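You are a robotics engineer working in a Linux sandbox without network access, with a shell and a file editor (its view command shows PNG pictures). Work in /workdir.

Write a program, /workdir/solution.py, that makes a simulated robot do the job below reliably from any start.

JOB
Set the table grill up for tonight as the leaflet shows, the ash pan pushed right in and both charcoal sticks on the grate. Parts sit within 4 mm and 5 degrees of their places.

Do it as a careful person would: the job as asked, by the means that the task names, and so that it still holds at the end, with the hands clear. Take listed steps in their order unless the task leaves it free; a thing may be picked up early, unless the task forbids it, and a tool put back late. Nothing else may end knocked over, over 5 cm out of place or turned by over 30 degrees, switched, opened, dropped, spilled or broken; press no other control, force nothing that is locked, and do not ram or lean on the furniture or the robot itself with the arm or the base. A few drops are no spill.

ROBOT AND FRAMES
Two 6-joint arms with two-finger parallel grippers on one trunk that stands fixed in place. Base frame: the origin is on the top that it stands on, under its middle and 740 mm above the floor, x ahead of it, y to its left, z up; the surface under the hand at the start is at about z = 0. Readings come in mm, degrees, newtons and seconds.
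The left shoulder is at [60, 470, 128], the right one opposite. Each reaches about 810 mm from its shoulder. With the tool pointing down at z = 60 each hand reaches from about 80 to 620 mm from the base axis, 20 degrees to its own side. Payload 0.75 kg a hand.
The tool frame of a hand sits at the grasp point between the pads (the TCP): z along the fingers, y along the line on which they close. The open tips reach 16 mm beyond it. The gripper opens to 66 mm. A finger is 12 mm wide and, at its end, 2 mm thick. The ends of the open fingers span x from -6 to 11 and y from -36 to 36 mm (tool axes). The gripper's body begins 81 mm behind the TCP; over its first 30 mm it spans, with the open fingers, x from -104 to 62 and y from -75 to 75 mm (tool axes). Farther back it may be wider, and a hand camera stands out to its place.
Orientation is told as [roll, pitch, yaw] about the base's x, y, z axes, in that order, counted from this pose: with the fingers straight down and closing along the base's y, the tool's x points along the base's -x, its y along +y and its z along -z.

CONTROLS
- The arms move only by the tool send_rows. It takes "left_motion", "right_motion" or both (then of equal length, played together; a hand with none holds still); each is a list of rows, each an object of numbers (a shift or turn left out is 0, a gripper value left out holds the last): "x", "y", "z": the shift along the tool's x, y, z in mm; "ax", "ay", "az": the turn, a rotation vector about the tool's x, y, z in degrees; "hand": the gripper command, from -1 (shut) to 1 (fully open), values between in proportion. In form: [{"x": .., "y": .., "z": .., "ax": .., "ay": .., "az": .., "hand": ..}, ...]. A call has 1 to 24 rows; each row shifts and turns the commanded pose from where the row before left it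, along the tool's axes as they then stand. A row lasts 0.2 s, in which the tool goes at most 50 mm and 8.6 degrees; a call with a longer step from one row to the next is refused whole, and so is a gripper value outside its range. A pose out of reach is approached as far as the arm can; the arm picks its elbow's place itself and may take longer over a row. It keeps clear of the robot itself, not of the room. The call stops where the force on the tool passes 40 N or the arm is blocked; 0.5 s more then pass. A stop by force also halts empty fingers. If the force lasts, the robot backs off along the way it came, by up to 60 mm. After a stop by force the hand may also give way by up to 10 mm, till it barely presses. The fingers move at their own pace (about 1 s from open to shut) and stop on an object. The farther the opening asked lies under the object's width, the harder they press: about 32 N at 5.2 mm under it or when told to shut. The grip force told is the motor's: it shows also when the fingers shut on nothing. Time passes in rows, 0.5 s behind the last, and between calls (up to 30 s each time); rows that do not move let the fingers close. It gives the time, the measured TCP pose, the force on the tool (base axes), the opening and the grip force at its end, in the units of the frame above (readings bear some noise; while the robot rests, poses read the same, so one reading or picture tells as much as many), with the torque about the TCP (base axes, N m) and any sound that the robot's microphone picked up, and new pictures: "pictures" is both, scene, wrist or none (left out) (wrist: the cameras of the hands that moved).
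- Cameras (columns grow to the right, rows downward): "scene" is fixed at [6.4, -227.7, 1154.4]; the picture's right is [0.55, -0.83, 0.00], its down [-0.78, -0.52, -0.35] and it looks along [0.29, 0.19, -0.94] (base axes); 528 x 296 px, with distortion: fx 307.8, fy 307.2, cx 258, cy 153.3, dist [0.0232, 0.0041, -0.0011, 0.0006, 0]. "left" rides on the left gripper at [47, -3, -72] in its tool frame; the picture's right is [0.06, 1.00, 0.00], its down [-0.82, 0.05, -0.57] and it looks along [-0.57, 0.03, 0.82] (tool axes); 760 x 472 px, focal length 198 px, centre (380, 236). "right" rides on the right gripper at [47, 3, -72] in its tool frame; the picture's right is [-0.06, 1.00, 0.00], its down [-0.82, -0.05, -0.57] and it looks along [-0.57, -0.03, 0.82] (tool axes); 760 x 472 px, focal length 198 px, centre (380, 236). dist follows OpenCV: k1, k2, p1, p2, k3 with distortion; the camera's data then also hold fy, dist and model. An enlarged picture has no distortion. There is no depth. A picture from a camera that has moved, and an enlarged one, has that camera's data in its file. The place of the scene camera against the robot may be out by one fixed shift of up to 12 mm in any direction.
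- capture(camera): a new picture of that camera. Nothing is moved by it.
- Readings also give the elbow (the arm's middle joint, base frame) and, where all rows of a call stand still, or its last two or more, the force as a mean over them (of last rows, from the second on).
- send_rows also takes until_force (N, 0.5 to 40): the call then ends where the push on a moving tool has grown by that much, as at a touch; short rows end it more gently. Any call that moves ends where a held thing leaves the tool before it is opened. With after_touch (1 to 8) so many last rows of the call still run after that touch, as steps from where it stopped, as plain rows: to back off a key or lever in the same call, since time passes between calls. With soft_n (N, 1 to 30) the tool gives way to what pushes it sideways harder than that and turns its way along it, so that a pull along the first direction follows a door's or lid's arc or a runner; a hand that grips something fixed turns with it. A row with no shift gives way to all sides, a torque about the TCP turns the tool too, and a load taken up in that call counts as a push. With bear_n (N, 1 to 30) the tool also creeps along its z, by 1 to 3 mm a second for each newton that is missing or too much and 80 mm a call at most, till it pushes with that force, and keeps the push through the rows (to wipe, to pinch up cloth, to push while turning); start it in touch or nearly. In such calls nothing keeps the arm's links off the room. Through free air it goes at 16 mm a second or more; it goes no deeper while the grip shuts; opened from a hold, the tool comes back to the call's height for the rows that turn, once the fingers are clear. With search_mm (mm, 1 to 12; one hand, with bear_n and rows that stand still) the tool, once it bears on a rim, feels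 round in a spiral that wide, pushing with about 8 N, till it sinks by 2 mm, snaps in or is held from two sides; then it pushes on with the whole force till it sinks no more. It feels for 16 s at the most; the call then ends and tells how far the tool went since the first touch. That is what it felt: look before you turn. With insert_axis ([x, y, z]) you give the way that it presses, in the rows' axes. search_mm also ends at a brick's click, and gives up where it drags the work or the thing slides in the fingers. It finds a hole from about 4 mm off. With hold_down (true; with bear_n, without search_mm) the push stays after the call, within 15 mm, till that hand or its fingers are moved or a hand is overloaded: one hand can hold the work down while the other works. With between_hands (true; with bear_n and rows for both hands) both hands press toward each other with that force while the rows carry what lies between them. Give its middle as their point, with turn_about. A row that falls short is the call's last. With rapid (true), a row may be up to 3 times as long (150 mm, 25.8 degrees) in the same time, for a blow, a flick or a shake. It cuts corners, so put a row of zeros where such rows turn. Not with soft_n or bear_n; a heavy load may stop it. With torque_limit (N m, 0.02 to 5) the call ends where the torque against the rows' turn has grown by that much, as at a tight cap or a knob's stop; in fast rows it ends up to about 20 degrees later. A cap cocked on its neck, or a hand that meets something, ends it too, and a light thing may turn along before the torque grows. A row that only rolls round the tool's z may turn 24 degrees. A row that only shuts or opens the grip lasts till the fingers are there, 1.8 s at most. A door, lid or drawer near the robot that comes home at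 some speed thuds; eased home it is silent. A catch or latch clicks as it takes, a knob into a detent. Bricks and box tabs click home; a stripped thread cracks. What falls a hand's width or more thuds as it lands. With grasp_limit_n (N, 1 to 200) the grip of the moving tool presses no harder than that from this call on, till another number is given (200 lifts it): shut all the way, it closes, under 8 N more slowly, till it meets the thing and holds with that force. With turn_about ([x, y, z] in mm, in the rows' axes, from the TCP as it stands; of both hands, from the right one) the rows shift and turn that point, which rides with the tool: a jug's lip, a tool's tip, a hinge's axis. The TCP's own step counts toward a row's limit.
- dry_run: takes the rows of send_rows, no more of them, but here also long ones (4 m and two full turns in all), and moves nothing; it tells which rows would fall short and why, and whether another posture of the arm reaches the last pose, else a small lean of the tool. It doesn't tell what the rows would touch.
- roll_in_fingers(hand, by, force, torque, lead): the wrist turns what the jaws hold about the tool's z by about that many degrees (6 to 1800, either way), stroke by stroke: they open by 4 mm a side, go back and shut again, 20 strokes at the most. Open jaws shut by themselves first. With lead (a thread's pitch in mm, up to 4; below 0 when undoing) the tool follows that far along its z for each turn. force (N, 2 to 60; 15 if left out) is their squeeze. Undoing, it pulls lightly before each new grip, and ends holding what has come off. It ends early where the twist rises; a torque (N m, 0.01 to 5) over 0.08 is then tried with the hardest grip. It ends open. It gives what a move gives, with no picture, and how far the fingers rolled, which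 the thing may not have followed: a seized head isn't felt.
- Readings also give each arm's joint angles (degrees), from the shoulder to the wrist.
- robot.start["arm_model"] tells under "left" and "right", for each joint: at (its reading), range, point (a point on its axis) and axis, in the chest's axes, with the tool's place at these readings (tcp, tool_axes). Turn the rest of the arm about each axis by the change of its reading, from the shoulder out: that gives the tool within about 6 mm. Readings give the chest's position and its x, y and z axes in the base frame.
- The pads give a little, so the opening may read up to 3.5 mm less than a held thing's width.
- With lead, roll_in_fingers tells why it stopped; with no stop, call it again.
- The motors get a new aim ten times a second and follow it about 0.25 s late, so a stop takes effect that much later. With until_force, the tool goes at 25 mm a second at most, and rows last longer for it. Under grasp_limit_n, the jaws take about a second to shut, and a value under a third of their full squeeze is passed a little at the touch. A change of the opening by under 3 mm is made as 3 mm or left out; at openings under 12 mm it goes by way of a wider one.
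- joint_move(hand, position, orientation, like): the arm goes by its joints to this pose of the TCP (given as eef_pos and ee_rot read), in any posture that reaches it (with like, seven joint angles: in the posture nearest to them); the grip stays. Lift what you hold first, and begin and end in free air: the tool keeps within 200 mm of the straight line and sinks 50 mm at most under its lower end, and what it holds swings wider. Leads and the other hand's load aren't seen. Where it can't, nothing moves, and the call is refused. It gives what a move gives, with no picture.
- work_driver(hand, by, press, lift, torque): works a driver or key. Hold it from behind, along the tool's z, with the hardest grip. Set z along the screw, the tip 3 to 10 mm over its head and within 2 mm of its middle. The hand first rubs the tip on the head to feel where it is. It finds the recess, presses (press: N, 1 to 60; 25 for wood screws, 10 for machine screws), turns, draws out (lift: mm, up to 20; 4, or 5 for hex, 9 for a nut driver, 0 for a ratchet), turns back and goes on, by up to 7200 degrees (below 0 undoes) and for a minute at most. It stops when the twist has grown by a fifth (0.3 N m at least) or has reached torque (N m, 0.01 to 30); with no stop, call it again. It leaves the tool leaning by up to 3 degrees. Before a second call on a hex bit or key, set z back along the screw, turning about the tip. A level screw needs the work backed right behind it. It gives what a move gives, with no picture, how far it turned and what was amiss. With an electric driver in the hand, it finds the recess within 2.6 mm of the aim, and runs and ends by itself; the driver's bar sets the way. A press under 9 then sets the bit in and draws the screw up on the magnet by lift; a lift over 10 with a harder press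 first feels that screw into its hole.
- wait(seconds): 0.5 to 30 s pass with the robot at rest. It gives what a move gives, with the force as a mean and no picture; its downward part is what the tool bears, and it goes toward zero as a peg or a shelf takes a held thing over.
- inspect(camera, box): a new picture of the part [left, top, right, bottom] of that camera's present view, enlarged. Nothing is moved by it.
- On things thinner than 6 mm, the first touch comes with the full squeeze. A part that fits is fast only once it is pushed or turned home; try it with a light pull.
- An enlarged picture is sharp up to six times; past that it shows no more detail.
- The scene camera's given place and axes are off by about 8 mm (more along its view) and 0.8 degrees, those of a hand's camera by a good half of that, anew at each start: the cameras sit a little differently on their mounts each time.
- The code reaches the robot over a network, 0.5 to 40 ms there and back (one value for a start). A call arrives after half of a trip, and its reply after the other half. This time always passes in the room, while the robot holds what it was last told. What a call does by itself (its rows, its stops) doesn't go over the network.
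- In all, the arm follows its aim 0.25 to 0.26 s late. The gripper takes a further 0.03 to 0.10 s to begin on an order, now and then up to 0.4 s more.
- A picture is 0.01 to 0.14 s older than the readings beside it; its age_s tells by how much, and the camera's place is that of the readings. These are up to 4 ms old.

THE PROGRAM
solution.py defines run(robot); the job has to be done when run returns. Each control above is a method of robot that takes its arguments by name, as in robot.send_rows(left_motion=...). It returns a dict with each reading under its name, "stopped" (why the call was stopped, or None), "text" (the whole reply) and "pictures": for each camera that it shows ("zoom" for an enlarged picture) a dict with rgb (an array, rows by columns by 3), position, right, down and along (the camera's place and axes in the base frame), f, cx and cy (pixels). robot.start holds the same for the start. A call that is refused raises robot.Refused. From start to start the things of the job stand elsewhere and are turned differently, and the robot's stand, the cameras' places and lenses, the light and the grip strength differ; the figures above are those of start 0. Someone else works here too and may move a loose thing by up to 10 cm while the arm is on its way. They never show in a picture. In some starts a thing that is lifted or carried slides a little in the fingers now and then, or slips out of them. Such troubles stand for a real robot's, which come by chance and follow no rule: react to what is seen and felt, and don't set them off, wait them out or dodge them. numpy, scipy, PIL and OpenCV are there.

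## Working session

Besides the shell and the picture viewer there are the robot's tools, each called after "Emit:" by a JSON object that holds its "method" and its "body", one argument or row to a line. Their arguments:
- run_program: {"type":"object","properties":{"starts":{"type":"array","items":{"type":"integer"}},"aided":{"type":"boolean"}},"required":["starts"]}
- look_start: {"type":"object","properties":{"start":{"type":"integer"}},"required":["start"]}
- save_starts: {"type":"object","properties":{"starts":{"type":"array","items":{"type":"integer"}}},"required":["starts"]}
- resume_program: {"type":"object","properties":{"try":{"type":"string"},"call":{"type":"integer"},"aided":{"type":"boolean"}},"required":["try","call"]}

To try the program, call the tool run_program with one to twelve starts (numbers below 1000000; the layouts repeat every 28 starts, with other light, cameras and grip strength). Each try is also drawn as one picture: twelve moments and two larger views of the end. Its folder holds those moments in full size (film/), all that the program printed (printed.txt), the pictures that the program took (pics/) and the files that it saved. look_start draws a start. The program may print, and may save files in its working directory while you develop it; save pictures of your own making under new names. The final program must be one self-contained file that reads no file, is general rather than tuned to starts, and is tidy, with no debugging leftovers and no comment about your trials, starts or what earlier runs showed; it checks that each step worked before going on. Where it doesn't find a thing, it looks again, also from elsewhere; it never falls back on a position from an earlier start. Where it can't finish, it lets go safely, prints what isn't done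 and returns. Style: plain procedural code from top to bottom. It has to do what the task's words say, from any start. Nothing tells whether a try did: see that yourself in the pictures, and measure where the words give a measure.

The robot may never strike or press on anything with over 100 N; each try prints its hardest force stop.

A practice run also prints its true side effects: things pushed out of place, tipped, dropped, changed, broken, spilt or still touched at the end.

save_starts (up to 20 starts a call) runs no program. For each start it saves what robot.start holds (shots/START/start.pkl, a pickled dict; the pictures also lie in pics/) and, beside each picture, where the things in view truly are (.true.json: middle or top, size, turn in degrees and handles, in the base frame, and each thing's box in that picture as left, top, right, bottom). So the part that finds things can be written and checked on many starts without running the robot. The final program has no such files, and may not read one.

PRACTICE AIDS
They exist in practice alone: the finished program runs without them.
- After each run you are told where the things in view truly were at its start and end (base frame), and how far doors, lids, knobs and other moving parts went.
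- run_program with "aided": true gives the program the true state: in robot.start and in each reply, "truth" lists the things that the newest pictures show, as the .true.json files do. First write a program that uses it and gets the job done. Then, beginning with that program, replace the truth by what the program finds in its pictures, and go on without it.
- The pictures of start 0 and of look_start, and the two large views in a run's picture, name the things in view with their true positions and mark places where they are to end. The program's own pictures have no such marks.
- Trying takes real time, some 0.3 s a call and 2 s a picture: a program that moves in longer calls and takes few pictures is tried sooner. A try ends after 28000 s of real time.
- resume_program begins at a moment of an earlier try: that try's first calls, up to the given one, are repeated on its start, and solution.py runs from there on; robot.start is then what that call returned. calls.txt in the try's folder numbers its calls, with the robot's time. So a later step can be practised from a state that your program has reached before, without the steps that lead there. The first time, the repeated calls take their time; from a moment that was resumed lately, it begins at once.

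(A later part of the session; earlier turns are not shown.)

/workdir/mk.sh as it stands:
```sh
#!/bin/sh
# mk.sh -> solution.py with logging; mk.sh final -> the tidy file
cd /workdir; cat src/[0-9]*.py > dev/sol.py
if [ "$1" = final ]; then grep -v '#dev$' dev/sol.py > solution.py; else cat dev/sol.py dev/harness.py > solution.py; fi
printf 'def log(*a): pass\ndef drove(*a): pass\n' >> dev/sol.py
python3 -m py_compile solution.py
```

```bash
cd /workdir; cat src/80_handle* src/85_recover* src/90_run*; cat dev/harness.py
```

```text
# ---------------------------------------------------------------- handling the parts

WATCHED = ("pan", "rail", "guard", "rack")   # what the holding hand's own camera sees too little of, so that the other one watches
PLAY = {"pan": 2.4, "grate": 2.4, "stick": 2.4, "rail": 1.1, "guard": 1.3, "rack": 1.8}   # how far off a part may be and still go in
PUSH_HOME = {"pan": (0, 4, -1.5)}   # how far beyond its seat a part is commanded, if not just downward
SIDESTEPS = ((0, 0), (0, 0), (0, 0.8), (0, -0.8), (0.8, 0), (-0.8, 0), (0.5, 1.5), (-0.5, -1.5))   # in parts of the play


def go_to(hand, T, width=None):
    """Takes the tool to T by a free way, with the other arm out of it."""
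    q = posture(hand, T)
    if q is None:
        raise Trouble(f"out of the {hand} arm's reach")
    park(OTHER[hand])
    travel(hand, q, width)


def take_hold(name, plan):
    """Shuts the fingers on a resting thing; gives the tool's pose in the thing's frame."""
    hand, taking = plan["hand"], plan["taking"]
    arm, hover, closing = ARMS[hand], way_to_grasp(WHERE[name] @ taking)[0], plan["held"][:3, 1]
    go_to(hand, hover, 66 if hand_clear([hover], 66, obstacles(WHERE), 10, 0) else plan["open"])
    arm["plan"], arm["exit"] = plan, hover
    view = look(hand)
    observe(view, name, 6)
    watch(view, hand_shells(WHERE[name] @ taking, plan["open"]), name)
    glide(hand, way_to_grasp(WHERE[name] @ taking)[1], 8, plan["open"])
    observe(look(hand), name, 2)
    settle(hand, way_to_grasp(WHERE[name] @ taking)[1], 1.5)
    FAILED.append((hand, WHERE[name] @ taking))
    if not ease(hand, WHERE[name] @ taking, 16):
        raise Trouble(f"the {hand} hand did not get to the {name}")
    observe(look(hand), name, 1.5)
    settle(hand, WHERE[name] @ taking, 1.8, 1.5)
    miss = step_between(taking, inv(WHERE[name]) @ tool_of(hand))[:3]
    set_jaws(hand, 0)
    log("shut", name, miss, arm["width"])  #dev
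    if abs(arm["width"] - plan["shut"]) > 2.5:
        raise Trouble(f"the {name} was not gripped")
    FAILED.pop()
    return pose(miss - closing * (closing @ miss)) @ plan["held"]


def pick(name, plan):
    hand = plan["hand"]
    arm = ARMS[hand]
    arm["grasp"] = take_hold(name, plan)
    arm["holds"], arm["exit"] = name, shift(z=55) @ tool_of(hand)
    glide(hand, shift(z=10) @ tool_of(hand), 4, free=False)
    back_out(hand)
    observe_load(hand, look(hand))


def back_out(hand):
    """Takes the hand from where it works back into free air."""
    goal, ARMS[hand]["exit"] = ARMS[hand]["exit"], None
    if goal is not None:
        glide(hand, goal, 8)


def let_go(hand):
    """Takes the strain off the arm, opens the fingers, a little higher up if they are hemmed in, and draws them back."""
    arm = ARMS[hand]
    arm["holds"] = None
    glide(hand, tool_of(hand), free=False)
    for _ in range(3):
        set_jaws(hand, arm["plan"]["free"])
        if arm["width"] > arm["plan"]["free"] - 3.5:
            break
        log("hemmed", arm["width"])  #dev
        set_jaws(hand, 0)
        glide(hand, shift(z=2.5) @ tool_of(hand), free=False)
    arm["exit"], nearer, _ = way_to_grasp(tool_of(hand), 45)
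    glide(hand, nearer, 5)
    back_out(hand)


def put_down(name, plan):
    """Sets the held part on the table, where the plan's way ends."""
    hand, way = plan["hand"], plan["way"]
    arm = ARMS[hand]

    def grasp():
        return arm["grasp"] if apart(arm["grasp"], plan["held"])[1] < 8 else plan["held"]

    go_to(hand, shift(z=max(0, -height_of([(model_of(name), way[-1] @ grasp() @ inv(arm["grasp"]))]))) @ way[0] @ grasp())
    view = look(hand)
    with contextlib.suppress(Trouble):
        observe_load(hand, view)
    watch(view, [(model_of(name), way[-1])], name)
    arm["exit"] = tool_of(hand)
    glide(hand, way[1] @ grasp(), 6)
    ease(hand, shift(z=-2) @ way[2] @ grasp(), free=False)
    let_go(hand)
    WHERE[name] = way[2]
    observe(look(hand), name, 4)


def aim_load(hand, place):
    """The tool's pose that has its load at a place in the body's frame."""
    return WHERE["body"] @ place @ ARMS[hand]["grasp"]


def measure(hand, doubt):
    """Finds out how a hand's load stands to the body. A stick is too dark to be made out inside it."""
    name = ARMS[hand]["holds"]
    if kind_of(name) in WATCHED:
        observe_load(hand, anchored(look(OTHER[hand], ["body", name])), doubt)
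    else:
        view = look(hand)
        observe_body(view, doubt)
        if kind_of(name) != "stick":
            observe_load(hand, view)


def advance(hand, before, place, last):
    """Takes a load from one place of its way in to the next; where it catches, it is tried again a little to the side."""
    name = ARMS[hand]["holds"]
    points, play = model_of(name)["points"], PLAY[kind_of(name)]
    push = np.array(PUSH_HOME.get(kind_of(name), (0, 0, -2))) * last
    along, offset = unit(place[:3, 3] - before[:3, 3]), np.zeros(3)
    sides = np.array([(1, 0, 0), np.cross((1, 0, 0), along)])
    for attempt, sidestep in enumerate(SIDESTEPS):
        aside = offset + play * (sidestep @ sides)
        if attempt:
            glide(hand, aim_load(hand, shift(*aside) @ before), 5)
            measure(hand, 1.5)
        settle(hand, aim_load(hand, shift(*aside) @ before), 0.5 * play, 1.8)
        log("settled", name, step_between(tool_of(hand), aim_load(hand, shift(*aside) @ before)))  #dev
        ease(hand, aim_load(hand, shift(*(aside + push)) @ place), 30 if last else 22, not last)
        measure(hand, 1.5)
        reached = inv(WHERE["body"]) @ WHERE[name]
        behind, miss = ((apply(place, points) - apply(reached, points)) @ along).max(), place[:3, 3] - reached[:3, 3]
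        log("down" if last else "at", name, attempt, step_between(reached, place), round(behind, 1))  #dev
        if behind < (3.5 if last else 4.5) and (not last or np.linalg.norm(miss[:2]) < 1.6 + 0.2 * attempt):
            return
        offset = np.clip(0.5 * offset + 0.6 * (sides @ miss) @ sides, -play, play)
    raise Trouble(f"the {name} did not go in")


def put_in(name, plan):
    """Takes the held part along the plan's way to its seat, guided by pictures of both it and the body; gives that seat."""
    hand, way = plan["hand"], inv(WHERE["body"]) @ plan["way"]
    go_to(hand, aim_load(hand, way[0]))
    view = look(hand)
    observe_load(hand, view)
    watch(view, [(model_of(name), WHERE[name])], name)
    tools = np.array([aim_load(hand, place) for place in way])
    qs, reached = postures(hand, tools)
    if not reached.all() or not hand_clear(tools, plan["shut"], obstacles(WHERE, [name]), -2, 2):
        raise Trouble(f"the {name} sits badly in the fingers")
    if kind_of(name) in WATCHED:
        travel(OTHER[hand], vantage(OTHER[hand], [(qs[k], {name: plan["way"][k]}) for k in (1, -1)]), 66)
        measure(hand, 4)
    else:
        observe_body(view, 5)
    ARMS[hand]["exit"] = tools[0]
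    for k in range(1, len(way)):
        advance(hand, way[k - 1], way[k], k == len(way) - 1)
    let_go(hand)
    return way[-1]


def draw_body(stroke):
    """Slides the body along a stroke by one of its walls. The arm is soft, so the command leads by what the tool lags."""
    hand, moves = stroke["hand"], inv(stroke["path"][0]) @ stroke["path"]
    grasp = take_hold("body", stroke)
    path, lag, last = WHERE["body"] @ moves, np.zeros(6), tool_of(hand)
    for B in list(path[1:]) + [path[-1]] * 2:
        aim = nudge(B @ grasp, lag)
        postures_on = line_path(hand, last, aim, 6)
        if postures_on is None:
            break
        try:
            drive(hand, postures_on, free=False)
        except Trouble:
            break
        behind = step_between(tool_of(hand), B @ grasp)
        log("tow", behind, ARMS[hand]["force"])  #dev
        set_place("body", flat(tool_of(hand) @ inv(grasp)))
        last, lag = aim, np.clip(lag + 0.6 * behind, -35, 35) * (1, 1, 0, 0, 0, 0)
    glide(hand, tool_of(hand), free=False)
    set_place("body", flat(tool_of(hand) @ inv(grasp)))
    let_go(hand)
    B, view = WHERE["body"], look(hand)
    set_place("body", flat(locate(MODELS["body"], screened([view], "body"), B, spread(B, (4, 4, 2), (0.5, 0.5, 8), B @ pose(grasp[:3, 3])))["pose"]))
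    observe(view, "body", 3)
    set_place("body", flat(WHERE["body"]))
    log("towed", step_between(path[-1], WHERE["body"]), step_between(B, WHERE["body"]))  #dev


# ---------------------------------------------------------------- when something has gone wrong

def close_look(target, distance, lowest):
    """A picture of a point from above, by whichever hand gets there."""
    for hand in sorted(HANDS, key=lambda hand: np.linalg.norm(shoulder(hand) - target)):
        with contextlib.suppress(Trouble):
            go_to(hand, tool_at(hand, viewpoint(hand, target, distance, lowest)), 66)
            return look(hand)
    raise Trouble("no hand gets to a place to look from")


def back_off(hand):
    """Backs a hand out of what it was doing."""
    arm = ARMS[hand]
    if arm["holds"] and arm["width"] < 0.5 * arm["plan"]["shut"]:
        del WHERE[arm["holds"]]
        arm["holds"] = None
    if arm["exit"] is not None and not arm["holds"]:
        set_jaws(hand, max(arm["width"], arm["plan"]["free"]))
    back_out(hand)


def empty_hand(hand):
    """Sets what a hand still holds down on a free spot."""
    name = ARMS[hand]["holds"]
    if name:
        with contextlib.suppress(Trouble):
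            confirm_body([scan(OTHER[hand], WHERE["body"][:3, 3], 420, 300)])
        plan = move_aside(name, [ARMS[hand]["plan"]], WHERE["body"], [] if name == "pan" else pan_lane(WHERE["body"]))
        if plan is None:
            raise Trouble(f"there is no room to set the {name} down")
        put_down(name, plan)


def stand_clear():
    """Leaves both hands empty and out of the way."""
    for hand in HANDS:
        back_off(hand)
    for hand in HANDS:
        empty_hand(hand)
    with contextlib.suppress(Trouble):
        park("left")
    park("right")
    park("left")


def confirm_body(views):
    """Fits the body anew, and searches for it if it is no longer in its place."""
    B = WHERE["body"]
    fits = [fit_near([view], "body", B, 5) for view in clearest(screened(views, "body"), MODELS["body"], B, 3)]
    steps = [step_between(B, flat(fit["pose"])) for fit in fits if fit["match"] > 0.62]
    found = flat(nudge(B, np.mean(steps, 0))) if steps else find_body(views)
    set_place("body", min((found, found @ turn(2, 180)), key=lambda T: apart(T, B)[1]))


def search(name, views):
    """Finds a lost part: each likely place is looked at closely."""
    thing, B = model_of(name), WHERE["body"]
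    found = candidates(name, views, TABLE) + (candidates(name, views, TABLE, ON_ITS_BACK) if name == "guard" else [])
    places = [T for _, T in sorted(found, key=lambda pair: -pair[0])[:3]]
    for seat in ways_in(kind_of(name), free_seats(kind_of(name)))[:, -1]:
        T = B @ seat
        fit = locate(thing, clearest(screened(views, name), thing, T, 3), T, spread(T, 6, 4))
        if fit["match"] > 0.5:
            places.insert(1, fit["pose"])
    for T in places:
        fit = fit_near([close_look(T[:3, 3], 230, T[2, 3] + 140)], name, T, 4)
        if convincing(fit) and fit["match"] > 0.6:
            WHERE[name] = fit["pose"]
            return
    raise Trouble(f"the {name} was not found")


def look_over(scatter):
    """Looks at everything anew, and searches for what is no longer in its place."""
    views = [view for hand in HANDS for view in sweep(hand, scatter)]
    confirm_body(views)
    for name in [name for name in loose_parts() if name in WHERE]:
        T = WHERE[name]
        if not any(convincing(fit_near([view], name, T, 4)) for view in clearest(screened(views, name), model_of(name), T, 3)):
            del WHERE[name]
    for name in loose_parts():
        if name not in WHERE:
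            search(name, views)


# ---------------------------------------------------------------- the job

MOST_TROUBLES = 14


def set_aside(name, body, keep_out):
    """Moves a part to a free spot from which it can later be mounted; False if no hand can take it there."""
    plan = move_aside(name, ways_to_pick(name, WHERE), body, keep_out + ([] if name == "pan" else pan_lane(body)))
    log("aside", name, plan and (plan["hand"], plan["at"], plan["taking"][:3, 2], plan["way"][-1][:2, 3]))  #dev
    if plan:
        pick(name, plan)
        put_down(name, plan)
    return plan is not None


def bring_body_in_reach():
    """Slides the body to where the hands can put the remaining parts in, clearing its path first."""
    goal = None
    for _ in range(10):
        if workable(WHERE["body"]) and (goal is None or remoteness(WHERE["body"], goal) < 30):
            return
        path = None if goal is None else tow_path(goal)
        path = plan_tow() if path is None or len(path) == 1 else path + [goal]
        goal = path[-1]
        log("tow plan", len(path), WHERE["body"][:2, 3], round(yaw_of(WHERE["body"])), goal[:2, 3], round(yaw_of(goal)))  #dev
        for name in in_the_way(path):
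            if not set_aside(name, goal, [(MODELS["body"], B) for B in path]):
                raise Trouble(f"the {name} cannot be moved out of the body's way")
        draw_body(next_stroke(WHERE["body"], goal))
    raise Trouble("the grill's body did not get within reach")


def make_way(name):
    """Does one thing toward mounting a part that cannot go to its seat directly."""
    B = WHERE["body"]
    lane_blocked = name == "pan" and not way_open(name, B, WHERE)
    if not lane_blocked and set_aside(name, B, []):
        return
    crowded = pan_lane(B) if lane_blocked else [(model_of(name), WHERE[name])]
    gaps = sorted((clearance([(model_of(other), WHERE[other])], crowded, 300), other) for other in loose_parts() if other != name)
    if not any(set_aside(other, B, crowded) for room, other in gaps[:3] if room < 110):
        raise Trouble(f"no hand can take the {name}")


def lies_in_seat(name):
    """The free seat in which a part already lies, or None."""
    for seat in ways_in(kind_of(name), free_seats(kind_of(name)))[:, -1]:
        if max(apart(WHERE["body"] @ seat, WHERE[name])) < 8 and sits(name, seat, examine([name])):
            return seat
    return None


def bring_to_seat(name):
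    """Takes a part to a free seat, makes sure that it sits there, and gives that seat."""
    for _ in range(6):
        plan = direct_move(name)
        if plan:
            break
        make_way(name)
    else:
        raise Trouble(f"no way was found to bring the {name} to its seat")
    log("plan", name, plan["hand"], plan["taking"][:3, 2])  #dev
    hand, B = plan["hand"], WHERE["body"]
    pick(name, plan)
    seat = put_in(name, plan)
    WHERE[name] = WHERE["body"] @ seat
    if kind_of(name) in WATCHED:
        view = anchored(look(OTHER[hand], ["body", name]))
    else:
        if hand_clear([tool_of(hand)], 66, obstacles(WHERE), 4, 0):
            set_jaws(hand, 66)
        view = look(hand)
        observe_body(view, 3)
    if not sits(name, seat, view):
        lose(name)
    if apart(B, WHERE["body"])[0] < 8 and apart(B, WHERE["body"])[1] < 2.5:
        set_place("body", B)
    return seat


def mount(name):
    seat = lies_in_seat(name)
    if seat is None:
        bring_body_in_reach()
        seat = bring_to_seat(name)
    MOUNTED.append(name)
    WHERE[name] = WHERE["body"] @ seat


def check_grill():
    """Looks the mounted parts over, but for what the rack covers; from one that is out of its seat on, they count as loose again."""
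    names = [name for name in MOUNTED if "rack" not in MOUNTED or kind_of(name) not in ("grate", "stick")]
    view = examine(names) if names else None
    for name in names:
        if not sits(name, inv(WHERE["body"]) @ WHERE[name], view):
            del MOUNTED[MOUNTED.index(name):]
            lose(name)


def run(robot):
    wake(robot)
    for troubles in range(MOST_TROUBLES):
        try:
            stand_clear()
            if "leaflet" not in WHERE:
                survey(20 * troubles)
            if troubles or any(name not in WHERE for name in PARTS):
                look_over(60)
                check_grill()
            while loose_parts():
                mount(loose_parts()[0])
            check_grill()
            break
        except Trouble as trouble:
            log("TROUBLE", trouble)  #dev
            print(f"Trying again: {trouble}.")
    for _ in range(3):
        with contextlib.suppress(Trouble):
            stand_clear()
    print("Not done: " + ", ".join(loose_parts()) + "." if loose_parts() else "The grill is set up.")


import pickle, time as _time
np.set_printoptions(precision=1, suppress=True, linewidth=200)
_LOG = {"n": 0, "calls": 0, "t": 0, "file": None, "seen": {}}
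def _packed(view):
    if "id" not in view["kept"]:
        _LOG["n"] += 1; view["kept"]["id"] = _LOG["n"]
    return view["kept"]["id"]
def _dump(f, rec):
    with open(f, "ab") as f: pickle.dump(rec, f)
def log(*a):
    if _LOG["file"] is None: _LOG["file"] = open("log.txt", "w")
    if len(a) > 2 and isinstance(a[2], dict) and "match" in a[2]:
        tag, name, fit, T, view = a
        _dump("fits.pkl", dict(tag=tag, name=name, fit=fit, prior=T, id=_packed(view), where=dict(WHERE), hand=view["hand"], width=view["widths"][view["hand"]], holds=ARMS[view["hand"]]["holds"],
                               tool=tool_at(view["hand"], view["read"][view["hand"]] + ARMS[view["hand"]]["offsets"]), camera=view["camera"], mounted=list(MOUNTED)))
        a = (tag, name, "#%d" % _packed(view), "%.2f/%.2f/%d" % (fit["match"], fit["worst"], fit["count"]), step_between(np.eye(4), inv(T) @ fit["pose"]))
    print("%d t%.0f" % (_LOG["calls"], _LOG["t"]), *a, file=_LOG["file"], flush=True)
def drove(hand, wanted, way, free):
    arm = ARMS[hand]; q = wanted[-1]
    _dump("drives.pkl", dict(hand=hand, q=q, read=arm["read"], way=way, lead=lead(hand, q, way), holds=arm["holds"], grasp=arm["grasp"], free=free, start=wanted[0], rows=len(wanted) - 1, call=_LOG["calls"], force=arm["force"]))
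_note, _look, _run = note, look, run
def note(reply):
    _LOG["calls"] += 1; _LOG["t"] = reply.get("time", 0); _LOG["truth"] = reply.get("truth")
    if reply.get("stopped"): log("STOP", reply["stopped"], reply["text"][:300].replace("\n", " | "))
    return _note(reply)
_new_view = new_view
def new_view(picture, camera, screens=()):
    view = _new_view(picture, camera, screens)
    view["kept"]["png"] = cv2.imencode(".jpg", picture["rgb"], [cv2.IMWRITE_JPEG_QUALITY, 97])[1]
    return view
def look(hand, names=()):
    if _LOG["t"] > 1700: raise SystemExit("dev time cap")
    view = _look(hand, names)
    _dump("views.pkl", dict(id=_packed(view), wall=_time.time(), time=_LOG["t"], rgb=view["kept"].pop("png"), f=view["f"], centre=view["centre"], hand=hand, read=view["read"], width=view["widths"][hand], widths=view["widths"], camera=view["camera"],
                            truth=_LOG.get("truth"), call=_LOG["calls"], where=dict(WHERE), mounted=list(MOUNTED), arms={h: {k: a.get(k) for k in ("offsets", "mount", "holds", "grasp")} for h, a in ARMS.items()}))
    return view
def run(robot):
    t0 = _time.process_time()
    try: _run(robot)
    finally:
        import resource; log("cpu", _time.process_time() - t0, resource.getrusage(0).ru_maxrss // 1000)
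        _dump("end.pkl", (robot.start.get("truth"), robot.capture(camera="scene").get("truth")))
```

```bash
cd /workdir; export OMP_NUM_THREADS=1 OPENBLAS_NUM_THREADS=1; ./mk.sh; cat > dev/names.py <<'E'
import ast, sys, builtins, symtable
src = open(sys.argv[1]).read()
top = symtable.symtable(src, "f", "exec")
defined = {s.get_name() for s in top.get_symbols() if s.is_assigned() or s.is_imported() or s.is_namespace()}
used = set()
def walk(t):
    for s in t.get_symbols():
        if s.is_referenced() and (s.is_global() or t is top):
            used.add(s.get_name())
            if s.get_name() not in defined and not hasattr(builtins, s.get_name()): print("undefined", s.get_name(), "in", t.get_name())
        if t is not top and s.is_local() and not s.is_referenced() and s.get_name() not in ("_", ".0") and not any(s.get_name() in c.get_identifiers() for c in t.get_children()): print("unused local", s.get_name(), "in", t.get_name())
    for c in t.get_children(): walk(c)
walk(top)
print("unused", sorted(defined - used))
E
python3 dev/names.py dev/sol.py; df -h /workdir | tail -1; free -m
```

```text
unused local axis in prism
unused local ends in prism
unused local n1 in edge_samples
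unused local n2 in edge_samples
unused local soft in edge_samples
unused local spacing in shell
unused local s in jacobian
unused local lines in line_distances
unused local blur in locate
unused local rotations in locate
unused local tool in finger_screens
unused local width in finger_screens
unused local width in hand_shells
unused local without in obstacles
unused local others in clearance
unused local hand in line_path
unused local raised in route
unused local lifts in route
unused local T in free
unused local name in screened
unused local others in screened
unused local floor in calibrate
unused local errors in unpack
unused local arms in misses
unused local places in misses
unused local cameras in misses
unused local shifts in sightings_of
unused local turns in sightings_of
unused local T in sightings_of
unused local thing in sightings_of
unused local kind in grasps_of
unused local most_lean in grasps_of
unused local T in twins
unused local taken in free_seats
unused local kind in ways_in
unused local T in pick_options
unused local ways in direct_move
unused local ways in move_aside
unused local others in seatings
unused local B in pan_lane
unused local bodies in in_the_way
unused local qs in put_in
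unused local scatter in look_over
unused local a in log
unused local a in drove
unused ['_', 'drift', 'finger_solids', 'heading', 'length', 'run']
/dev/vda        252G  4.6G   77G   6% /
               total        used        free      shared  buff/cache   available
Mem:            3984         366        3517          13         332        3618
Swap:              0           0           0
```

Emit:
{"method": "run_program", "body": {
  "starts": [129,131,135,112,116,118,126,138],
  "aided": true
}}

```text
start 129: the program crashed; ended at 1702 s after 1027 calls; force stops 3, the hardest at 40 N; side effects: none; picture: runs/023_start129/film.png
truly, at the start (base frame, mm): table grill body middle [603.0, 203.0, 73.0], turned -154.0 degrees; ash pan middle [222.0, -98.0, 17.0], turned -77.0 degrees; fire grate middle [457.0, 484.0, 20.0], turned -69.0 degrees; charcoal stick middle [253.0, 16.0, 16.0], turned -87.0 degrees; steel rail middle [374.0, 196.0, 7.0], turned -98.0 degrees; charcoal stick middle [432.0, -264.0, 16.0], turned -117.0 degrees; steel rail middle [466.0, -52.0, 7.0], turned -86.0 degrees; wind guard middle [590.0, -95.0, 30.0], turned -88.0 degrees; grill rack middle [172.0, 180.0, 12.0], turned -81.0 degrees
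truly, at the end (base frame, mm): table grill body middle [478.0, 216.0, 73.0], turned -172.0 degrees; ash pan middle [473.0, 247.0, 45.0], turned -172.0 degrees; fire grate middle [479.0, 215.0, 78.0], turned -172.0 degrees; charcoal stick middle [423.0, 208.0, 82.0], turned 8.0 degrees; steel rail middle [483.0, 174.0, 128.0], turned 11.0 degrees; charcoal stick middle [532.0, 224.0, 82.0], turned 8.0 degrees; steel rail middle [471.0, 253.0, 124.0], turned 8.0 degrees; wind guard middle [484.0, 172.0, 155.0], turned -172.0 degrees; grill rack middle [374.0, 454.0, 12.0], turned -172.0 degrees; leaflet middle [662.0, 593.0, 133.0], turned -92.0 degrees
Trying again: the left arm was stopped in row 5 (left hand): the force on the tool passed its limit at 40 N (the readings are from after the stop).
Trying again: the left arm was stopped in row 5 (left hand): the force on the tool passed its limit at 40 N (the readings are from after the stop).
Trying again: no place for the right camera to look from.
Trying again: the left arm was stopped in row 4 (left hand): the force on the tool passed its limit at 40 N (the readings are from after the stop).
Trying again: the rack did not go in.
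Trying again: the rail 2 is not where it should be.
dev time cap

start 131: the program crashed; ended at 1701 s after 1054 calls; force stops 0; side effects: konro rack is still touched; picture: runs/023_start131/film.png
truly, at the start (base frame, mm): table grill body middle [389.0, -56.0, 73.0], turned -21.0 degrees; ash pan middle [285.0, -424.0, 17.0], turned -88.0 degrees; fire grate middle [468.0, 195.0, 20.0], turned -81.0 degrees; charcoal stick middle [279.0, -244.0, 16.0], turned 144.0 degrees; steel rail middle [641.0, -284.0, 7.0], turned 93.0 degrees; charcoal stick middle [527.0, -589.0, 16.0], turned -26.0 degrees; steel rail middle [421.0, -371.0, 7.0], turned 76.0 degrees; wind guard middle [550.0, -349.0, 30.0], turned -89.0 degrees; grill rack middle [206.0, 250.0, 12.0], turned -139.0 degrees
truly, at the end (base frame, mm): table grill body middle [389.0, -56.0, 73.0], turned -21.0 degrees; ash pan middle [377.0, -85.0, 45.0], turned -21.0 degrees; fire grate middle [389.0, -56.0, 78.0], turned 159.0 degrees; charcoal stick middle [338.0, -36.0, 82.0], turned 159.0 degrees; steel rail middle [375.0, -86.0, 128.0], turned 158.0 degrees; charcoal stick middle [441.0, -77.0, 82.0], turned -21.0 degrees; steel rail middle [401.0, -18.0, 128.0], turned -22.0 degrees; wind guard middle [405.0, -16.0, 155.0], turned -21.0 degrees; grill rack middle [378.0, -88.0, 150.0], turned -21.0 degrees; leaflet middle [664.0, 254.0, 133.0], turned -94.0 degrees
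Trying again: the rail 1 did not go in.
Trying again: the rail 1 did not go in.
Trying again: the rail 1 is not where it should be.
Trying again: the rail 1 was not gripped.
Trying again: the rail 1 is not where it should be.
dev time cap

start 135: the program crashed; ended at 1704 s after 1128 calls; force stops 3, the hardest at 41 N; side effects: konro rail1 is still touched; picture: runs/023_start135/film.png
truly, at the start (base frame, mm): table grill body middle [220.0, -21.0, 73.0], turned 23.0 degrees; ash pan middle [240.0, -403.0, 17.0], turned -100.0 degrees; fire grate middle [481.0, 227.0, 20.0], turned -87.0 degrees; charcoal stick middle [246.0, -281.0, 16.0], turned -68.0 degrees; steel rail middle [607.0, -118.0, 7.0], turned -37.0 degrees; charcoal stick middle [200.0, -550.0, 16.0], turned 14.0 degrees; steel rail middle [413.0, -273.0, 7.0], turned -88.0 degrees; wind guard middle [626.0, -372.0, 30.0], turned -106.0 degrees; grill rack middle [222.0, 281.0, 12.0], turned 171.0 degrees; leaflet middle [669.0, 272.0, 133.0], turned -88.0 degrees
truly, at the end (base frame, mm): table grill body middle [221.0, -30.0, 73.0], turned 19.0 degrees; ash pan middle [230.0, -60.0, 45.0], turned 19.0 degrees; fire grate middle [221.0, -29.0, 78.0], turned -161.0 degrees; charcoal stick middle [169.0, -46.0, 82.0], turned 19.0 degrees; steel rail middle [233.0, -64.0, 124.0], turned -161.0 degrees; charcoal stick middle [274.0, -13.0, 82.0], turned -161.0 degrees; steel rail middle [253.0, -200.0, 63.0], turned -165.0 degrees; wind guard middle [626.0, -372.0, 30.0], turned -106.0 degrees; grill rack middle [222.0, 281.0, 12.0], turned 171.0 degrees
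Trying again: the right arm was stopped in row 5 (right hand): the force on the tool passed its limit at 40 N (the readings are from after the stop).
Trying again: the pan did not go in.
Trying again: the pan did not go in.
Trying again: the right arm was stopped in row 4 (right hand): the force on the tool passed its limit at 41 N (the readings are from after the stop).
Trying again: the right arm was stopped in row 5 (right hand): the force on the tool passed its limit at 41 N (the readings are from after the stop).
Trying again: the rail 2 did not go in.
dev time cap

start 112: the program ran to its end; ended at 1700 s after 696 calls; force stops 0; side effects: none; picture: runs/023_start112/film.png
truly, at the start (base frame, mm): table grill body middle [182.0, 87.0, 73.0], turned -92.0 degrees; ash pan middle [132.0, -275.0, 17.0], turned 145.0 degrees; fire grate middle [491.0, 63.0, 20.0], turned -159.0 degrees; charcoal stick middle [224.0, -108.0, 16.0], turned -104.0 degrees; steel rail middle [324.0, -89.0, 7.0], turned 103.0 degrees; charcoal stick middle [251.0, -451.0, 16.0], turned -154.0 degrees; steel rail middle [397.0, -183.0, 7.0], turned -82.0 degrees; wind guard middle [519.0, -202.0, 30.0], turned -63.0 degrees; grill rack middle [264.0, 373.0, 12.0], turned -124.0 degrees; leaflet middle [586.0, 434.0, 133.0], turned -82.0 degrees
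truly, at the end (base frame, mm): table grill body middle [230.0, 70.0, 73.0], turned -118.0 degrees; ash pan middle [201.0, 82.0, 45.0], turned -119.0 degrees; fire grate middle [231.0, 69.0, 78.0], turned -119.0 degrees; charcoal stick middle [188.0, -127.0, 16.0], turned -130.0 degrees; steel rail middle [324.0, -92.0, 7.0], turned 80.0 degrees; charcoal stick middle [251.0, -451.0, 16.0], turned -154.0 degrees; steel rail middle [397.0, -183.0, 7.0], turned -82.0 degrees; wind guard middle [519.0, -202.0, 30.0], turned -63.0 degrees; grill rack middle [264.0, 373.0, 12.0], turned -124.0 degrees; leaflet middle [586.0, 434.0, 133.0], turned -82.0 degrees
Trying again: the right arm was stopped in row 4 (right hand): the held thing left the tool.
Trying again: the pan is not where it should be.
Trying again: the rail 2 is not where it should be.
Trying again: the rail 2 is not where it should be.
Trying again: the rail 2 is not where it should be.
Trying again: the rail 2 is not where it should be.
Trying again: the pan is not where it should be.
Trying again: the pan was not found.
Trying again: the pan was not found.
Trying again: the pan was not found.
Trying again: the pan was not found.
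Trying again: the pan was not found.
Trying again: the pan was not found.
Trying again: the pan was not found.
Not done: pan, grate, stick 1, stick 2, rail 1, rail 2, guard, rack.

start 116: the program ran to its end; ended at 1501 s after 902 calls; force stops 0; side effects: none; picture: runs/023_start116/film.png
truly, at the start (base frame, mm): table grill body middle [578.0, -90.0, 73.0], turned 152.0 degrees; ash pan middle [279.0, -402.0, 17.0], turned -92.0 degrees; fire grate middle [475.0, 243.0, 20.0], turned 80.0 degrees; charcoal stick middle [315.0, -250.0, 16.0], turned -123.0 degrees; steel rail middle [394.0, -324.0, 7.0], turned -94.0 degrees; charcoal stick middle [318.0, -574.0, 16.0], turned -3.0 degrees; steel rail middle [452.0, -419.0, 7.0], turned 85.0 degrees; wind guard middle [563.0, -388.0, 30.0], turned -75.0 degrees; grill rack middle [232.0, 101.0, 12.0], turned -49.0 degrees; leaflet middle [674.0, 281.0, 133.0], turned -89.0 degrees
truly, at the end (base frame, mm): table grill body middle [366.0, -14.0, 73.0], turned -167.0 degrees; ash pan middle [358.0, 16.0, 45.0], turned -167.0 degrees; fire grate middle [366.0, -13.0, 78.0], turned 13.0 degrees; charcoal stick middle [311.0, -26.0, 82.0], turned 12.0 degrees; steel rail middle [357.0, 21.0, 124.0], turned -167.0 degrees; charcoal stick middle [421.0, -2.0, 82.0], turned 13.0 degrees; steel rail middle [375.0, -51.0, 124.0], turned -167.0 degrees; wind guard middle [376.0, -56.0, 155.0], turned -167.0 degrees; grill rack middle [359.0, 17.0, 131.0], turned -167.0 degrees
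Trying again: the rail 2 is not where it should be.
Trying again: the rack did not go in.
Trying again: the rail 2 is not where it should be.
The grill is set up.

start 118: the program crashed; ended at 382 s after 216 calls; force stops 0; side effects: konro drawer is still touched; picture: runs/023_start118/film.png
truly, at the start (base frame, mm): table grill body middle [213.0, 34.0, 73.0], turned 155.0 degrees; ash pan middle [117.0, -298.0, 17.0], turned -103.0 degrees; fire grate middle [465.0, 270.0, 20.0], turned -92.0 degrees; charcoal stick middle [275.0, -195.0, 16.0], turned -111.0 degrees; steel rail middle [369.0, -244.0, 7.0], turned 102.0 degrees; charcoal stick middle [439.0, -429.0, 16.0], turned 111.0 degrees; steel rail middle [480.0, -159.0, 7.0], turned -64.0 degrees; wind guard middle [617.0, -254.0, 30.0], turned -96.0 degrees; grill rack middle [242.0, 278.0, 12.0], turned -173.0 degrees; leaflet middle [667.0, 283.0, 133.0], turned -90.0 degrees
truly, at the end (base frame, mm): table grill body middle [213.0, 34.0, 73.0], turned 155.0 degrees; ash pan middle [439.0, 19.0, 175.0], turned -174.0 degrees; fire grate middle [465.0, 270.0, 20.0], turned -92.0 degrees; charcoal stick middle [275.0, -195.0, 16.0], turned -111.0 degrees; steel rail middle [369.0, -244.0, 7.0], turned 102.0 degrees; charcoal stick middle [439.0, -429.0, 16.0], turned 111.0 degrees; steel rail middle [480.0, -159.0, 7.0], turned -64.0 degrees; wind guard middle [617.0, -254.0, 30.0], turned -96.0 degrees; grill rack middle [242.0, 278.0, 12.0], turned -173.0 degrees; leaflet middle [667.0, 283.0, 133.0], turned -90.0 degrees
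Trying again: the pan did not go in.
Trying again: the rail 2 is not where it should be.
Traceback (most recent call last):
  File "solution.py", line 2046, in run
    try: _run(robot)
         ~~~~^^^^^^^
  File "solution.py", line 1989, in run
    stand_clear()
    ~~~~~~~~~~~^^
  File "solution.py", line 1839, in stand_clear
    empty_hand(hand)
    ~~~~~~~~~~^^^^^^
  File "solution.py", line 1831, in empty_hand
    put_down(name, plan)
    ~~~~~~~~^^^^^^^^^^^^
  File "solution.py", line 1698, in put_down
    watch(view, [(model_of(name), way[-1])], name)
    ~~~~~^^^^^^^^^^^^^^^^^^^^^^^^^^^^^^^^^^^^^^^^^
  File "solution.py", line 1556, in watch
    if name != but and clearance([(model_of(name), WHERE[name])], shells, 100) < 100 and in_good_view(view, name, WHERE[name]) \
                                                   ~~~~~^^^^^^
KeyError: 'rail 2'

start 126: the program ran to its end; ended at 1483 s after 759 calls; force stops 0; side effects: none; picture: runs/023_start126/film.png
truly, at the start (base frame, mm): table grill body middle [385.0, 172.0, 73.0], turned -91.0 degrees; ash pan middle [213.0, -144.0, 17.0], turned -92.0 degrees; fire grate middle [355.0, 471.0, 20.0], turned -103.0 degrees; charcoal stick middle [236.0, 15.0, 16.0], turned -77.0 degrees; steel rail middle [336.0, -152.0, 7.0], turned -96.0 degrees; charcoal stick middle [170.0, -320.0, 16.0], turned 33.0 degrees; steel rail middle [612.0, 99.0, 7.0], turned -146.0 degrees; wind guard middle [421.0, -122.0, 30.0], turned -91.0 degrees; grill rack middle [142.0, 210.0, 12.0], turned -5.0 degrees
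truly, at the end (base frame, mm): table grill body middle [386.0, 171.0, 73.0], turned -90.0 degrees; ash pan middle [354.0, 168.0, 45.0], turned -90.0 degrees; fire grate middle [370.0, 413.0, 20.0], turned 150.0 degrees; charcoal stick middle [419.0, 387.0, 24.0], turned -30.0 degrees; steel rail middle [224.0, -33.0, 7.0], turned -21.0 degrees; charcoal stick middle [212.0, -400.0, 16.0], turned 33.0 degrees; steel rail middle [612.0, 99.0, 7.0], turned -146.0 degrees; wind guard middle [421.0, -122.0, 30.0], turned -91.0 degrees; grill rack middle [142.0, 210.0, 12.0], turned -5.0 degrees; leaflet middle [616.0, 566.0, 133.0], turned -92.0 degrees
Trying again: the stick 2 is not where it should be.
Trying again: no hand can take the stick 2.
Trying again: no hand can take the stick 2.
Trying again: no hand can take the stick 2.
Trying again: no hand can take the stick 2.
Trying again: the pan is not where it should be.
Trying again: no way was found to bring the pan to its seat.
Trying again: no place for the right camera to look from.
Trying again: no place for the right camera to look from.
Trying again: no hand can take the pan.
Trying again: no place for the right camera to look from.
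Trying again: no hand can take the pan.
Trying again: no hand can take the pan.
Trying again: no hand can take the pan.
Not done: pan, grate, stick 1, stick 2, rail 1, rail 2, guard, rack.

start 138: the program crashed; ended at 1707 s after 1020 calls; force stops 1, the hardest at 40 N; side effects: none; picture: runs/023_start138/film.png
truly, at the start (base frame, mm): table grill body middle [374.0, -89.0, 73.0], turned -28.0 degrees; ash pan middle [274.0, -395.0, 17.0], turned -93.0 degrees; fire grate middle [467.0, 227.0, 20.0], turned -104.0 degrees; charcoal stick middle [379.0, -270.0, 16.0], turned 91.0 degrees; steel rail middle [471.0, -385.0, 7.0], turned -88.0 degrees; charcoal stick middle [335.0, -501.0, 16.0], turned 80.0 degrees; steel rail middle [611.0, -131.0, 7.0], turned 112.0 degrees; wind guard middle [545.0, -385.0, 30.0], turned -93.0 degrees; grill rack middle [258.0, 261.0, 12.0], turned -2.0 degrees; leaflet middle [667.0, 279.0, 133.0], turned -88.0 degrees
truly, at the end (base frame, mm): table grill body middle [383.0, -76.0, 73.0], turned -27.0 degrees; ash pan middle [367.0, -104.0, 45.0], turned -27.0 degrees; fire grate middle [383.0, -77.0, 78.0], turned 153.0 degrees; charcoal stick middle [433.0, -102.0, 82.0], turned 153.0 degrees; steel rail middle [398.0, -39.0, 128.0], turned 151.0 degrees; charcoal stick middle [333.0, -51.0, 82.0], turned 153.0 degrees; steel rail middle [360.0, -107.0, 128.0], turned -27.0 degrees; wind guard middle [403.0, -38.0, 155.0], turned -27.0 degrees; grill rack middle [325.0, -286.0, 12.0], turned -15.0 degrees
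Trying again: the right hand did not get to the pan.
Trying again: the right arm was stopped in row 5 (right hand): the force on the tool passed its limit at 40 N (the readings are from after the stop).
Trying again: the pan is not where it should be.
Trying again: the rack did not go in.
Trying again: the rail 1 is not where it should be.
Trying again: the pan is not where it should be.
Trying again: no hand can take the rail 1.
Trying again: no hand can take the rail 1.
dev time cap
```

```bash
cd /workdir/runs; grep -n -E "rail 1|vantage|TROUBLE" 023_start131/log.txt | head -120
```

```text
4:48 t131 found rail 1 [(np.float64(1.78), array([ 646., -282.])), (np.float64(1.73), array([ 646., -281.])), (np.float64(1.7), array([ 646., -283.]))]
46:106 t251 vantage left [ 79.5  36.8  37.7 -25.5  87.4  60.8] 2.39
169:257 t491 plan rail 1 right [ 0.3 -0.2 -1. ]
170:261 t503 observe rail 1 #69 0.81/0.67/185 [ 0.6 -0.6 -2.4 -0.2 -0.   0.2]
173:263 t505 observe rail 1 #70 0.81/0.72/176 [-1.1 -0.3 -0.7  0.   0.2 -0. ]
176:266 t509 observe rail 1 #71 0.81/0.73/167 [-0.4  0.3 -0.2  0.3  0.1  0. ]
177:271 t513 shut rail 1 [-0.3 -0.3  2.6] 13.3
178:274 t516 load rail 1 #72 0.91/0.89/105 [ 0.7  0.5 -4.6  0.5  3.4  0.5]
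179:279 t536 load rail 1 #73 0.94/0.92/105 [ 0.3 -0.6  7.7 -0.2 -3.9 -0.4]
180:279 t536 vantage left [ 59.8 -11.  111.8  -3.7  29.9  -8.9] 6.08
182:282 t543 load rail 1 #74 0.84/0.79/210 [ 3.6 -2.8 -1.4 -0.1  0.   0.3]
183:283 t545 settled rail 1 [ 0.3 -0.2 -0.5 -0.1  0.2  0.1]
186:285 t547 load rail 1 #75 0.85/0.83/210 [ 0.8 -0.3  0.1  0.1  0.  -0. ]
187:285 t547 at rail 1 0 [ 0.8  0.5  0.2 -0.1 -0.2  0.2] 0.2
188:289 t550 settled rail 1 [-0.4  0.3 -0.8 -0.1  0.2 -0.1]
193:293 t555 load rail 1 #76 0.84/0.81/200 [-0.  -0.4 -0.3  0.   0.3  0.2]
194:293 t555 down rail 1 0 [-0.7 -1.  -6.6 -0.9  0.1 -0.4] 6.9
196:295 t557 load rail 1 #77 0.83/0.81/210 [-0.1  0.1  0.1 -0.  -0.1 -0.2]
197:295 t557 settled rail 1 [-0.1 -0.2  0.9 -0.   0.  -0.1]
202:299 t562 load rail 1 #78 0.83/0.80/191 [ 0.4 -0.4 -0.1  0.1  0.3  0.1]
203:299 t562 down rail 1 1 [-0.1  0.5 -6.5 -0.8  0.2 -0.4] 6.9
205:301 t564 load rail 1 #79 0.81/0.78/210 [ 0.   0.2 -0.2 -0.  -0.1 -0. ]
206:302 t565 settled rail 1 [ 0.2 -0.2  0.3  0.1 -0.1  0. ]
211:306 t570 load rail 1 #80 0.85/0.82/190 [ 0.4 -0.2  0.   0.1  0.   0.1]
212:306 t570 down rail 1 2 [ 0.  -1.5 -6.3 -0.9  0.2 -0.3] 6.9
214:308 t572 load rail 1 #81 0.91/0.89/210 [ 1.1 -2.5 -1.3 -4.8 -0.8  0.7]
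215:310 t574 settled rail 1 [ 0.4 -0.1  1.2 -0.  -0.1  0.1]
220:314 t578 load rail 1 #82 0.88/0.80/189 [ 0.4 -0.7  0.4  0.1 -0.2 -0.1]
221:314 t578 down rail 1 3 [-0.4  1.8 -4.9 -0.5  0.4  0.1] 5.7
223:316 t580 load rail 1 #83 0.90/0.88/210 [ 0.3 -0.3 -0.2  0.1 -0.1 -0. ]
224:320 t583 settled rail 1 [ 0.2 -0.4 -1.  -0.  -0.1 -0.3]
229:324 t587 load rail 1 #84 0.88/0.84/188 [ 0.4 -0.3 -0.4  0.1 -0.3 -0. ]
230:324 t587 down rail 1 4 [-1.3 -0.8 -4.5 -0.4  0.6 -0.4] 5.7
232:326 t590 load rail 1 #85 0.90/0.86/210 [-0.1 -0.4  0.3  0.1 -0.1  0.1]
233:330 t593 settled rail 1 [ 0.3  0.6  3.1  0.1 -0.1 -0.1]
238:334 t597 load rail 1 #86 0.89/0.83/186 [ 0.7  0.  -0.4  0.  -0.5  0.1]
239:334 t597 down rail 1 5 [ 0.5 -0.2 -4.2 -0.5  0.8 -0.3] 5.8
241:336 t599 load rail 1 #87 0.87/0.84/211 [-0.5 -0.4 -0.2  0.1 -0.1  0.2]
242:340 t603 settled rail 1 [ 0.4  0.5  0.3  0.1 -0.1 -0. ]
247:344 t606 load rail 1 #88 0.89/0.84/186 [ 0.9 -0.1 -0.2  0.  -0.5 -0.2]
248:344 t606 down rail 1 6 [-1.3 -1.6 -3.8 -0.4  0.8  0.1] 5.5
250:346 t609 load rail 1 #89 0.91/0.87/211 [-0.4 -0.4  0.4  0.1 -0.2  0.3]
251:350 t613 settled rail 1 [-0.   0.4  0.7  0.2  0.1  0. ]
256:354 t616 load rail 1 #90 0.88/0.82/185 [ 0.8 -0.1 -0.5  0.  -0.6 -0.2]
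257:354 t616 down rail 1 7 [ 0.5  1.9 -3.5 -0.7  0.9  0. ] 5.4
258:354 t616 TROUBLE the rail 1 did not go in
260:363 t644 load rail 1 #92 0.44/0.38/144 [ -3.    1.5 -12.   23.2  11.8  -3.7]
263:370 t653 observe rail 1 #93 0.87/0.77/116 [ 1.9  0.6 -1.  -0.   0.  -0.5]
267:393 t706 observe rail 1 #101 0.91/0.83/228 [-1.   1.6 -0.9  0.2 -0.  -0.3]
271:393 t706 vantage right [41.2 15.6 64.7 13.3 88.8 43.7] 5.41
281:395 t713 plan rail 1 right [ 0.3  0.  -1. ]
282:398 t723 observe rail 1 #103 0.91/0.85/119 [-0.4  0.3 -1.  -0.   0.1  0.1]
284:400 t725 observe rail 1 #104 0.85/0.71/113 [-0.2 -0.2  0.3 -0.   0.2 -0. ]
287:403 t729 observe rail 1 #105 0.84/0.71/106 [ 0.4 -0.   0.3  0.   0.   0.1]
288:404 t730 shut rail 1 [-0.5  0.   0.3] 13.3
289:407 t733 load rail 1 #106 0.86/0.83/105 [-2.2  0.1 -5.1 -0.7  2.2  0.4]
290:410 t746 load rail 1 #107 0.95/0.93/159 [ 1.  -1.1  6.6 -1.7 -3.  -0.4]
291:410 t746 vantage left [ 39.4  -9.7 124.1  75.8  32.8  -0.3] 5.48
293:412 t752 load rail 1 #108 0.86/0.85/211 [ 6.8 -4.7 -2.8  0.3 -0.   1.2]
294:416 t756 settled rail 1 [-0.5  0.6  0.4  0.1 -0.2 -0. ]
297:418 t758 load rail 1 #109 0.90/0.88/210 [ 0.4 -0.8 -0.5 -0.  -0.2  0.2]
298:418 t758 at rail 1 0 [-1.1  1.7  1.2  0.2  0.2 -0.5] -0.8
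299:421 t760 settled rail 1 [-0.1 -0.3 -0.6 -0.1 -0.  -0.1]
304:425 t765 load rail 1 #110 0.87/0.85/188 [ 0.5 -0.6 -0.2 -0.  -0.3 -0. ]
305:425 t765 down rail 1 0 [-0.6 -0.  -4.8 -0.7  0.8 -0.3] 6.5
307:427 t767 load rail 1 #111 0.89/0.87/210 [ 0.4 -0.2 -0.  -0.1 -0.1  0.2]
308:431 t770 settled rail 1 [ 0.4 -0.   1.2  0.2 -0.3 -0.1]
313:435 t774 load rail 1 #112 0.88/0.87/187 [-0.  -0.4 -0.3 -0.1 -0.4 -0.1]
314:435 t774 down rail 1 1 [-0.3 -0.6 -4.4 -0.7  0.9 -0.2] 6.3
316:437 t776 load rail 1 #113 0.90/0.89/209 [ 0.6 -0.   0.1 -0.1 -0.3 -0. ]
317:439 t778 settled rail 1 [ 0.4  0.   0.7  0.3 -0.   0. ]
322:443 t782 load rail 1 #114 0.88/0.88/184 [-0.1 -0.3 -0.1 -0.1 -0.5  0. ]
323:443 t782 down rail 1 2 [ 0.5 -1.2 -4.2 -0.7  1.  -0.2] 6.2
325:445 t784 load rail 1 #115 0.91/0.89/209 [ 0.5 -0.1  0.3 -0.1 -0.2  0.2]
326:449 t788 settled rail 1 [ 0.1  0.9  0.5  0.1 -0.1  0.1]
329:451 t790 load rail 1 #116 0.89/0.88/180 [ 0.4 -0.4 -0.7 -0.2  1.2  0. ]
330:451 t790 down rail 1 3 [-0.9  2.7 -0.1  0.2 -0.9  0.1] 1.9
332:453 t792 load rail 1 #117 0.91/0.89/209 [-0.  -0.2  0.1 -0.1  0.1 -0.1]
333:457 t796 settled rail 1 [-0.7 -0.3  0.  -0.2  0.1 -0. ]
338:461 t800 load rail 1 #118 0.89/0.89/184 [-0.3 -0.1  0.  -0.2 -0.8 -0.1]
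339:461 t800 down rail 1 4 [-0.8 -1.9 -3.8 -0.4  1.1  0. ] 6.1
341:463 t802 load rail 1 #119 0.85/0.68/210 [ 0.2 -0.1  0.3 -0.1 -0.  -0. ]
342:467 t805 settled rail 1 [ 0.2 -0.1 -2.2 -0.3  0.1  0.1]
347:471 t810 load rail 1 #120 0.89/0.89/184 [ 0.1  0.1 -0.2 -0.1 -0.7 -0. ]
348:471 t810 down rail 1 5 [ 1.6  0.2 -3.7 -0.5  1.  -0.2] 5.9
350:473 t812 load rail 1 #121 0.87/0.71/210 [ 0.2 -0.1  0.3 -0.  -0.1  0. ]
351:476 t814 settled rail 1 [-0.1  0.2 -0.2 -0.1  0.  -0.1]
356:480 t818 load rail 1 #122 0.91/0.90/185 [-0.2  0.   0.1 -0.1 -0.9  0.1]
357:480 t818 down rail 1 6 [-1.1 -2.6 -3.9 -0.5  1.1 -0.2] 6.1
359:482 t820 load rail 1 #123 0.87/0.76/209 [ 0.2 -0.2  0.3 -0.   0.1  0. ]
360:484 t822 settled rail 1 [-0.   0.1  0.2  0.1 -0.  -0. ]
365:488 t826 load rail 1 #124 0.91/0.90/184 [-0.2  0.2 -0.4 -0.  -0.6 -0. ]
366:488 t826 down rail 1 7 [ 0.7  1.7 -3.7 -0.5  1.   0. ] 5.7
367:488 t826 TROUBLE the rail 1 did not go in
369:495 t850 load rail 1 #126 0.47/0.30/141 [  1.5   3.2 -23.1  30.    5.3  -3.2]
372:502 t859 observe rail 1 #127 0.84/0.72/115 [ 0.1 -0.2 -0.7 -0.   0.1 -0.7]
376:523 t916 observe rail 1 #133 0.83/0.78/200 [ 0.2  0.8 -0.2 -0.  -0.1 -0.2]
380:523 t916 vantage right [ 57.6  25.   46.6  -9.5 101.6 -20. ] 4.88
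390:525 t924 plan rail 1 right [ 0.3  0.  -1. ]
391:527 t932 observe rail 1 #137 0.90/0.87/119 [-0.7  0.2 -1.3  0.   0.1  0. ]
393:529 t934 observe rail 1 #138 0.85/0.74/113 [-0.  -0.3 -0.3  0.   0.2  0. ]
396:532 t938 observe rail 1 #139 0.81/0.69/105 [ 0.1 -0.   0.3  0.   0.1  0. ]
397:534 t940 shut rail 1 [-1.4  0.9  0.9] 13.3
398:537 t943 load rail 1 #140 0.86/0.83/105 [-2.2  0.4 -4.5  0.6  1.6  0.3]
399:540 t954 load rail 1 #141 0.95/0.95/105 [ 1.5 -0.4  6.2  0.2 -2.7 -0.2]
400:540 t954 vantage left [ 59.5 -11.9 118.8   3.   18.6  53.5] 5.02
402:543 t962 load rail 1 #142 0.84/0.80/201 [ 5.2 -2.2 -0.7 -0.2  0.3  0.1]
403:547 t966 settled rail 1 [0.1 0.4 1.2 0.1 0.  0. ]
406:549 t968 load rail 1 #143 0.82/0.75/201 [ 0.3 -0.6 -0.6 -0.  -0.  -0. ]
407:549 t968 at rail 1 0 [ 0.5  0.8  1.4  0.2 -0.1 -0.4] -1.1
408:550 t969 settled rail 1 [ 0.1 -0.4  0.5  0.1 -0.2  0.1]
413:554 t974 load rail 1 #144 0.79/0.68/185 [ 0.5 -0.1 -0.1 -0.1  0.1  0.3]
414:554 t974 down rail 1 0 [-0.7 -1.2 -6.6 -1.   0.2 -0.5] 7.3
416:556 t976 load rail 1 #145 0.84/0.79/201 [ 0.6 -0.3 -0.1 -0.  -0.2 -0. ]
417:557 t977 settled rail 1 [ 0.4 -0.2 -0.2 -0.1 -0.1 -0. ]
422:561 t981 load rail 1 #146 0.80/0.63/180 [ 0.3 -0.6 -0.3 -0.1  0.2 -0.1]
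423:561 t981 down rail 1 1 [ 0.3 -0.5 -6.1 -0.9  0.3 -0.1] 6.8
425:563 t983 load rail 1 #147 0.85/0.83/201 [ 0.2 -0.3 -0.3 -0.1 -0.1  0.1]
426:566 t986 settled rail 1 [-0.3  0.1  0.4  0.1  0.1  0.1]
431:570 t990 load rail 1 #148 0.83/0.73/180 [ 0.6 -0.1 -0.2 -0.1  0.1 -0. ]
```

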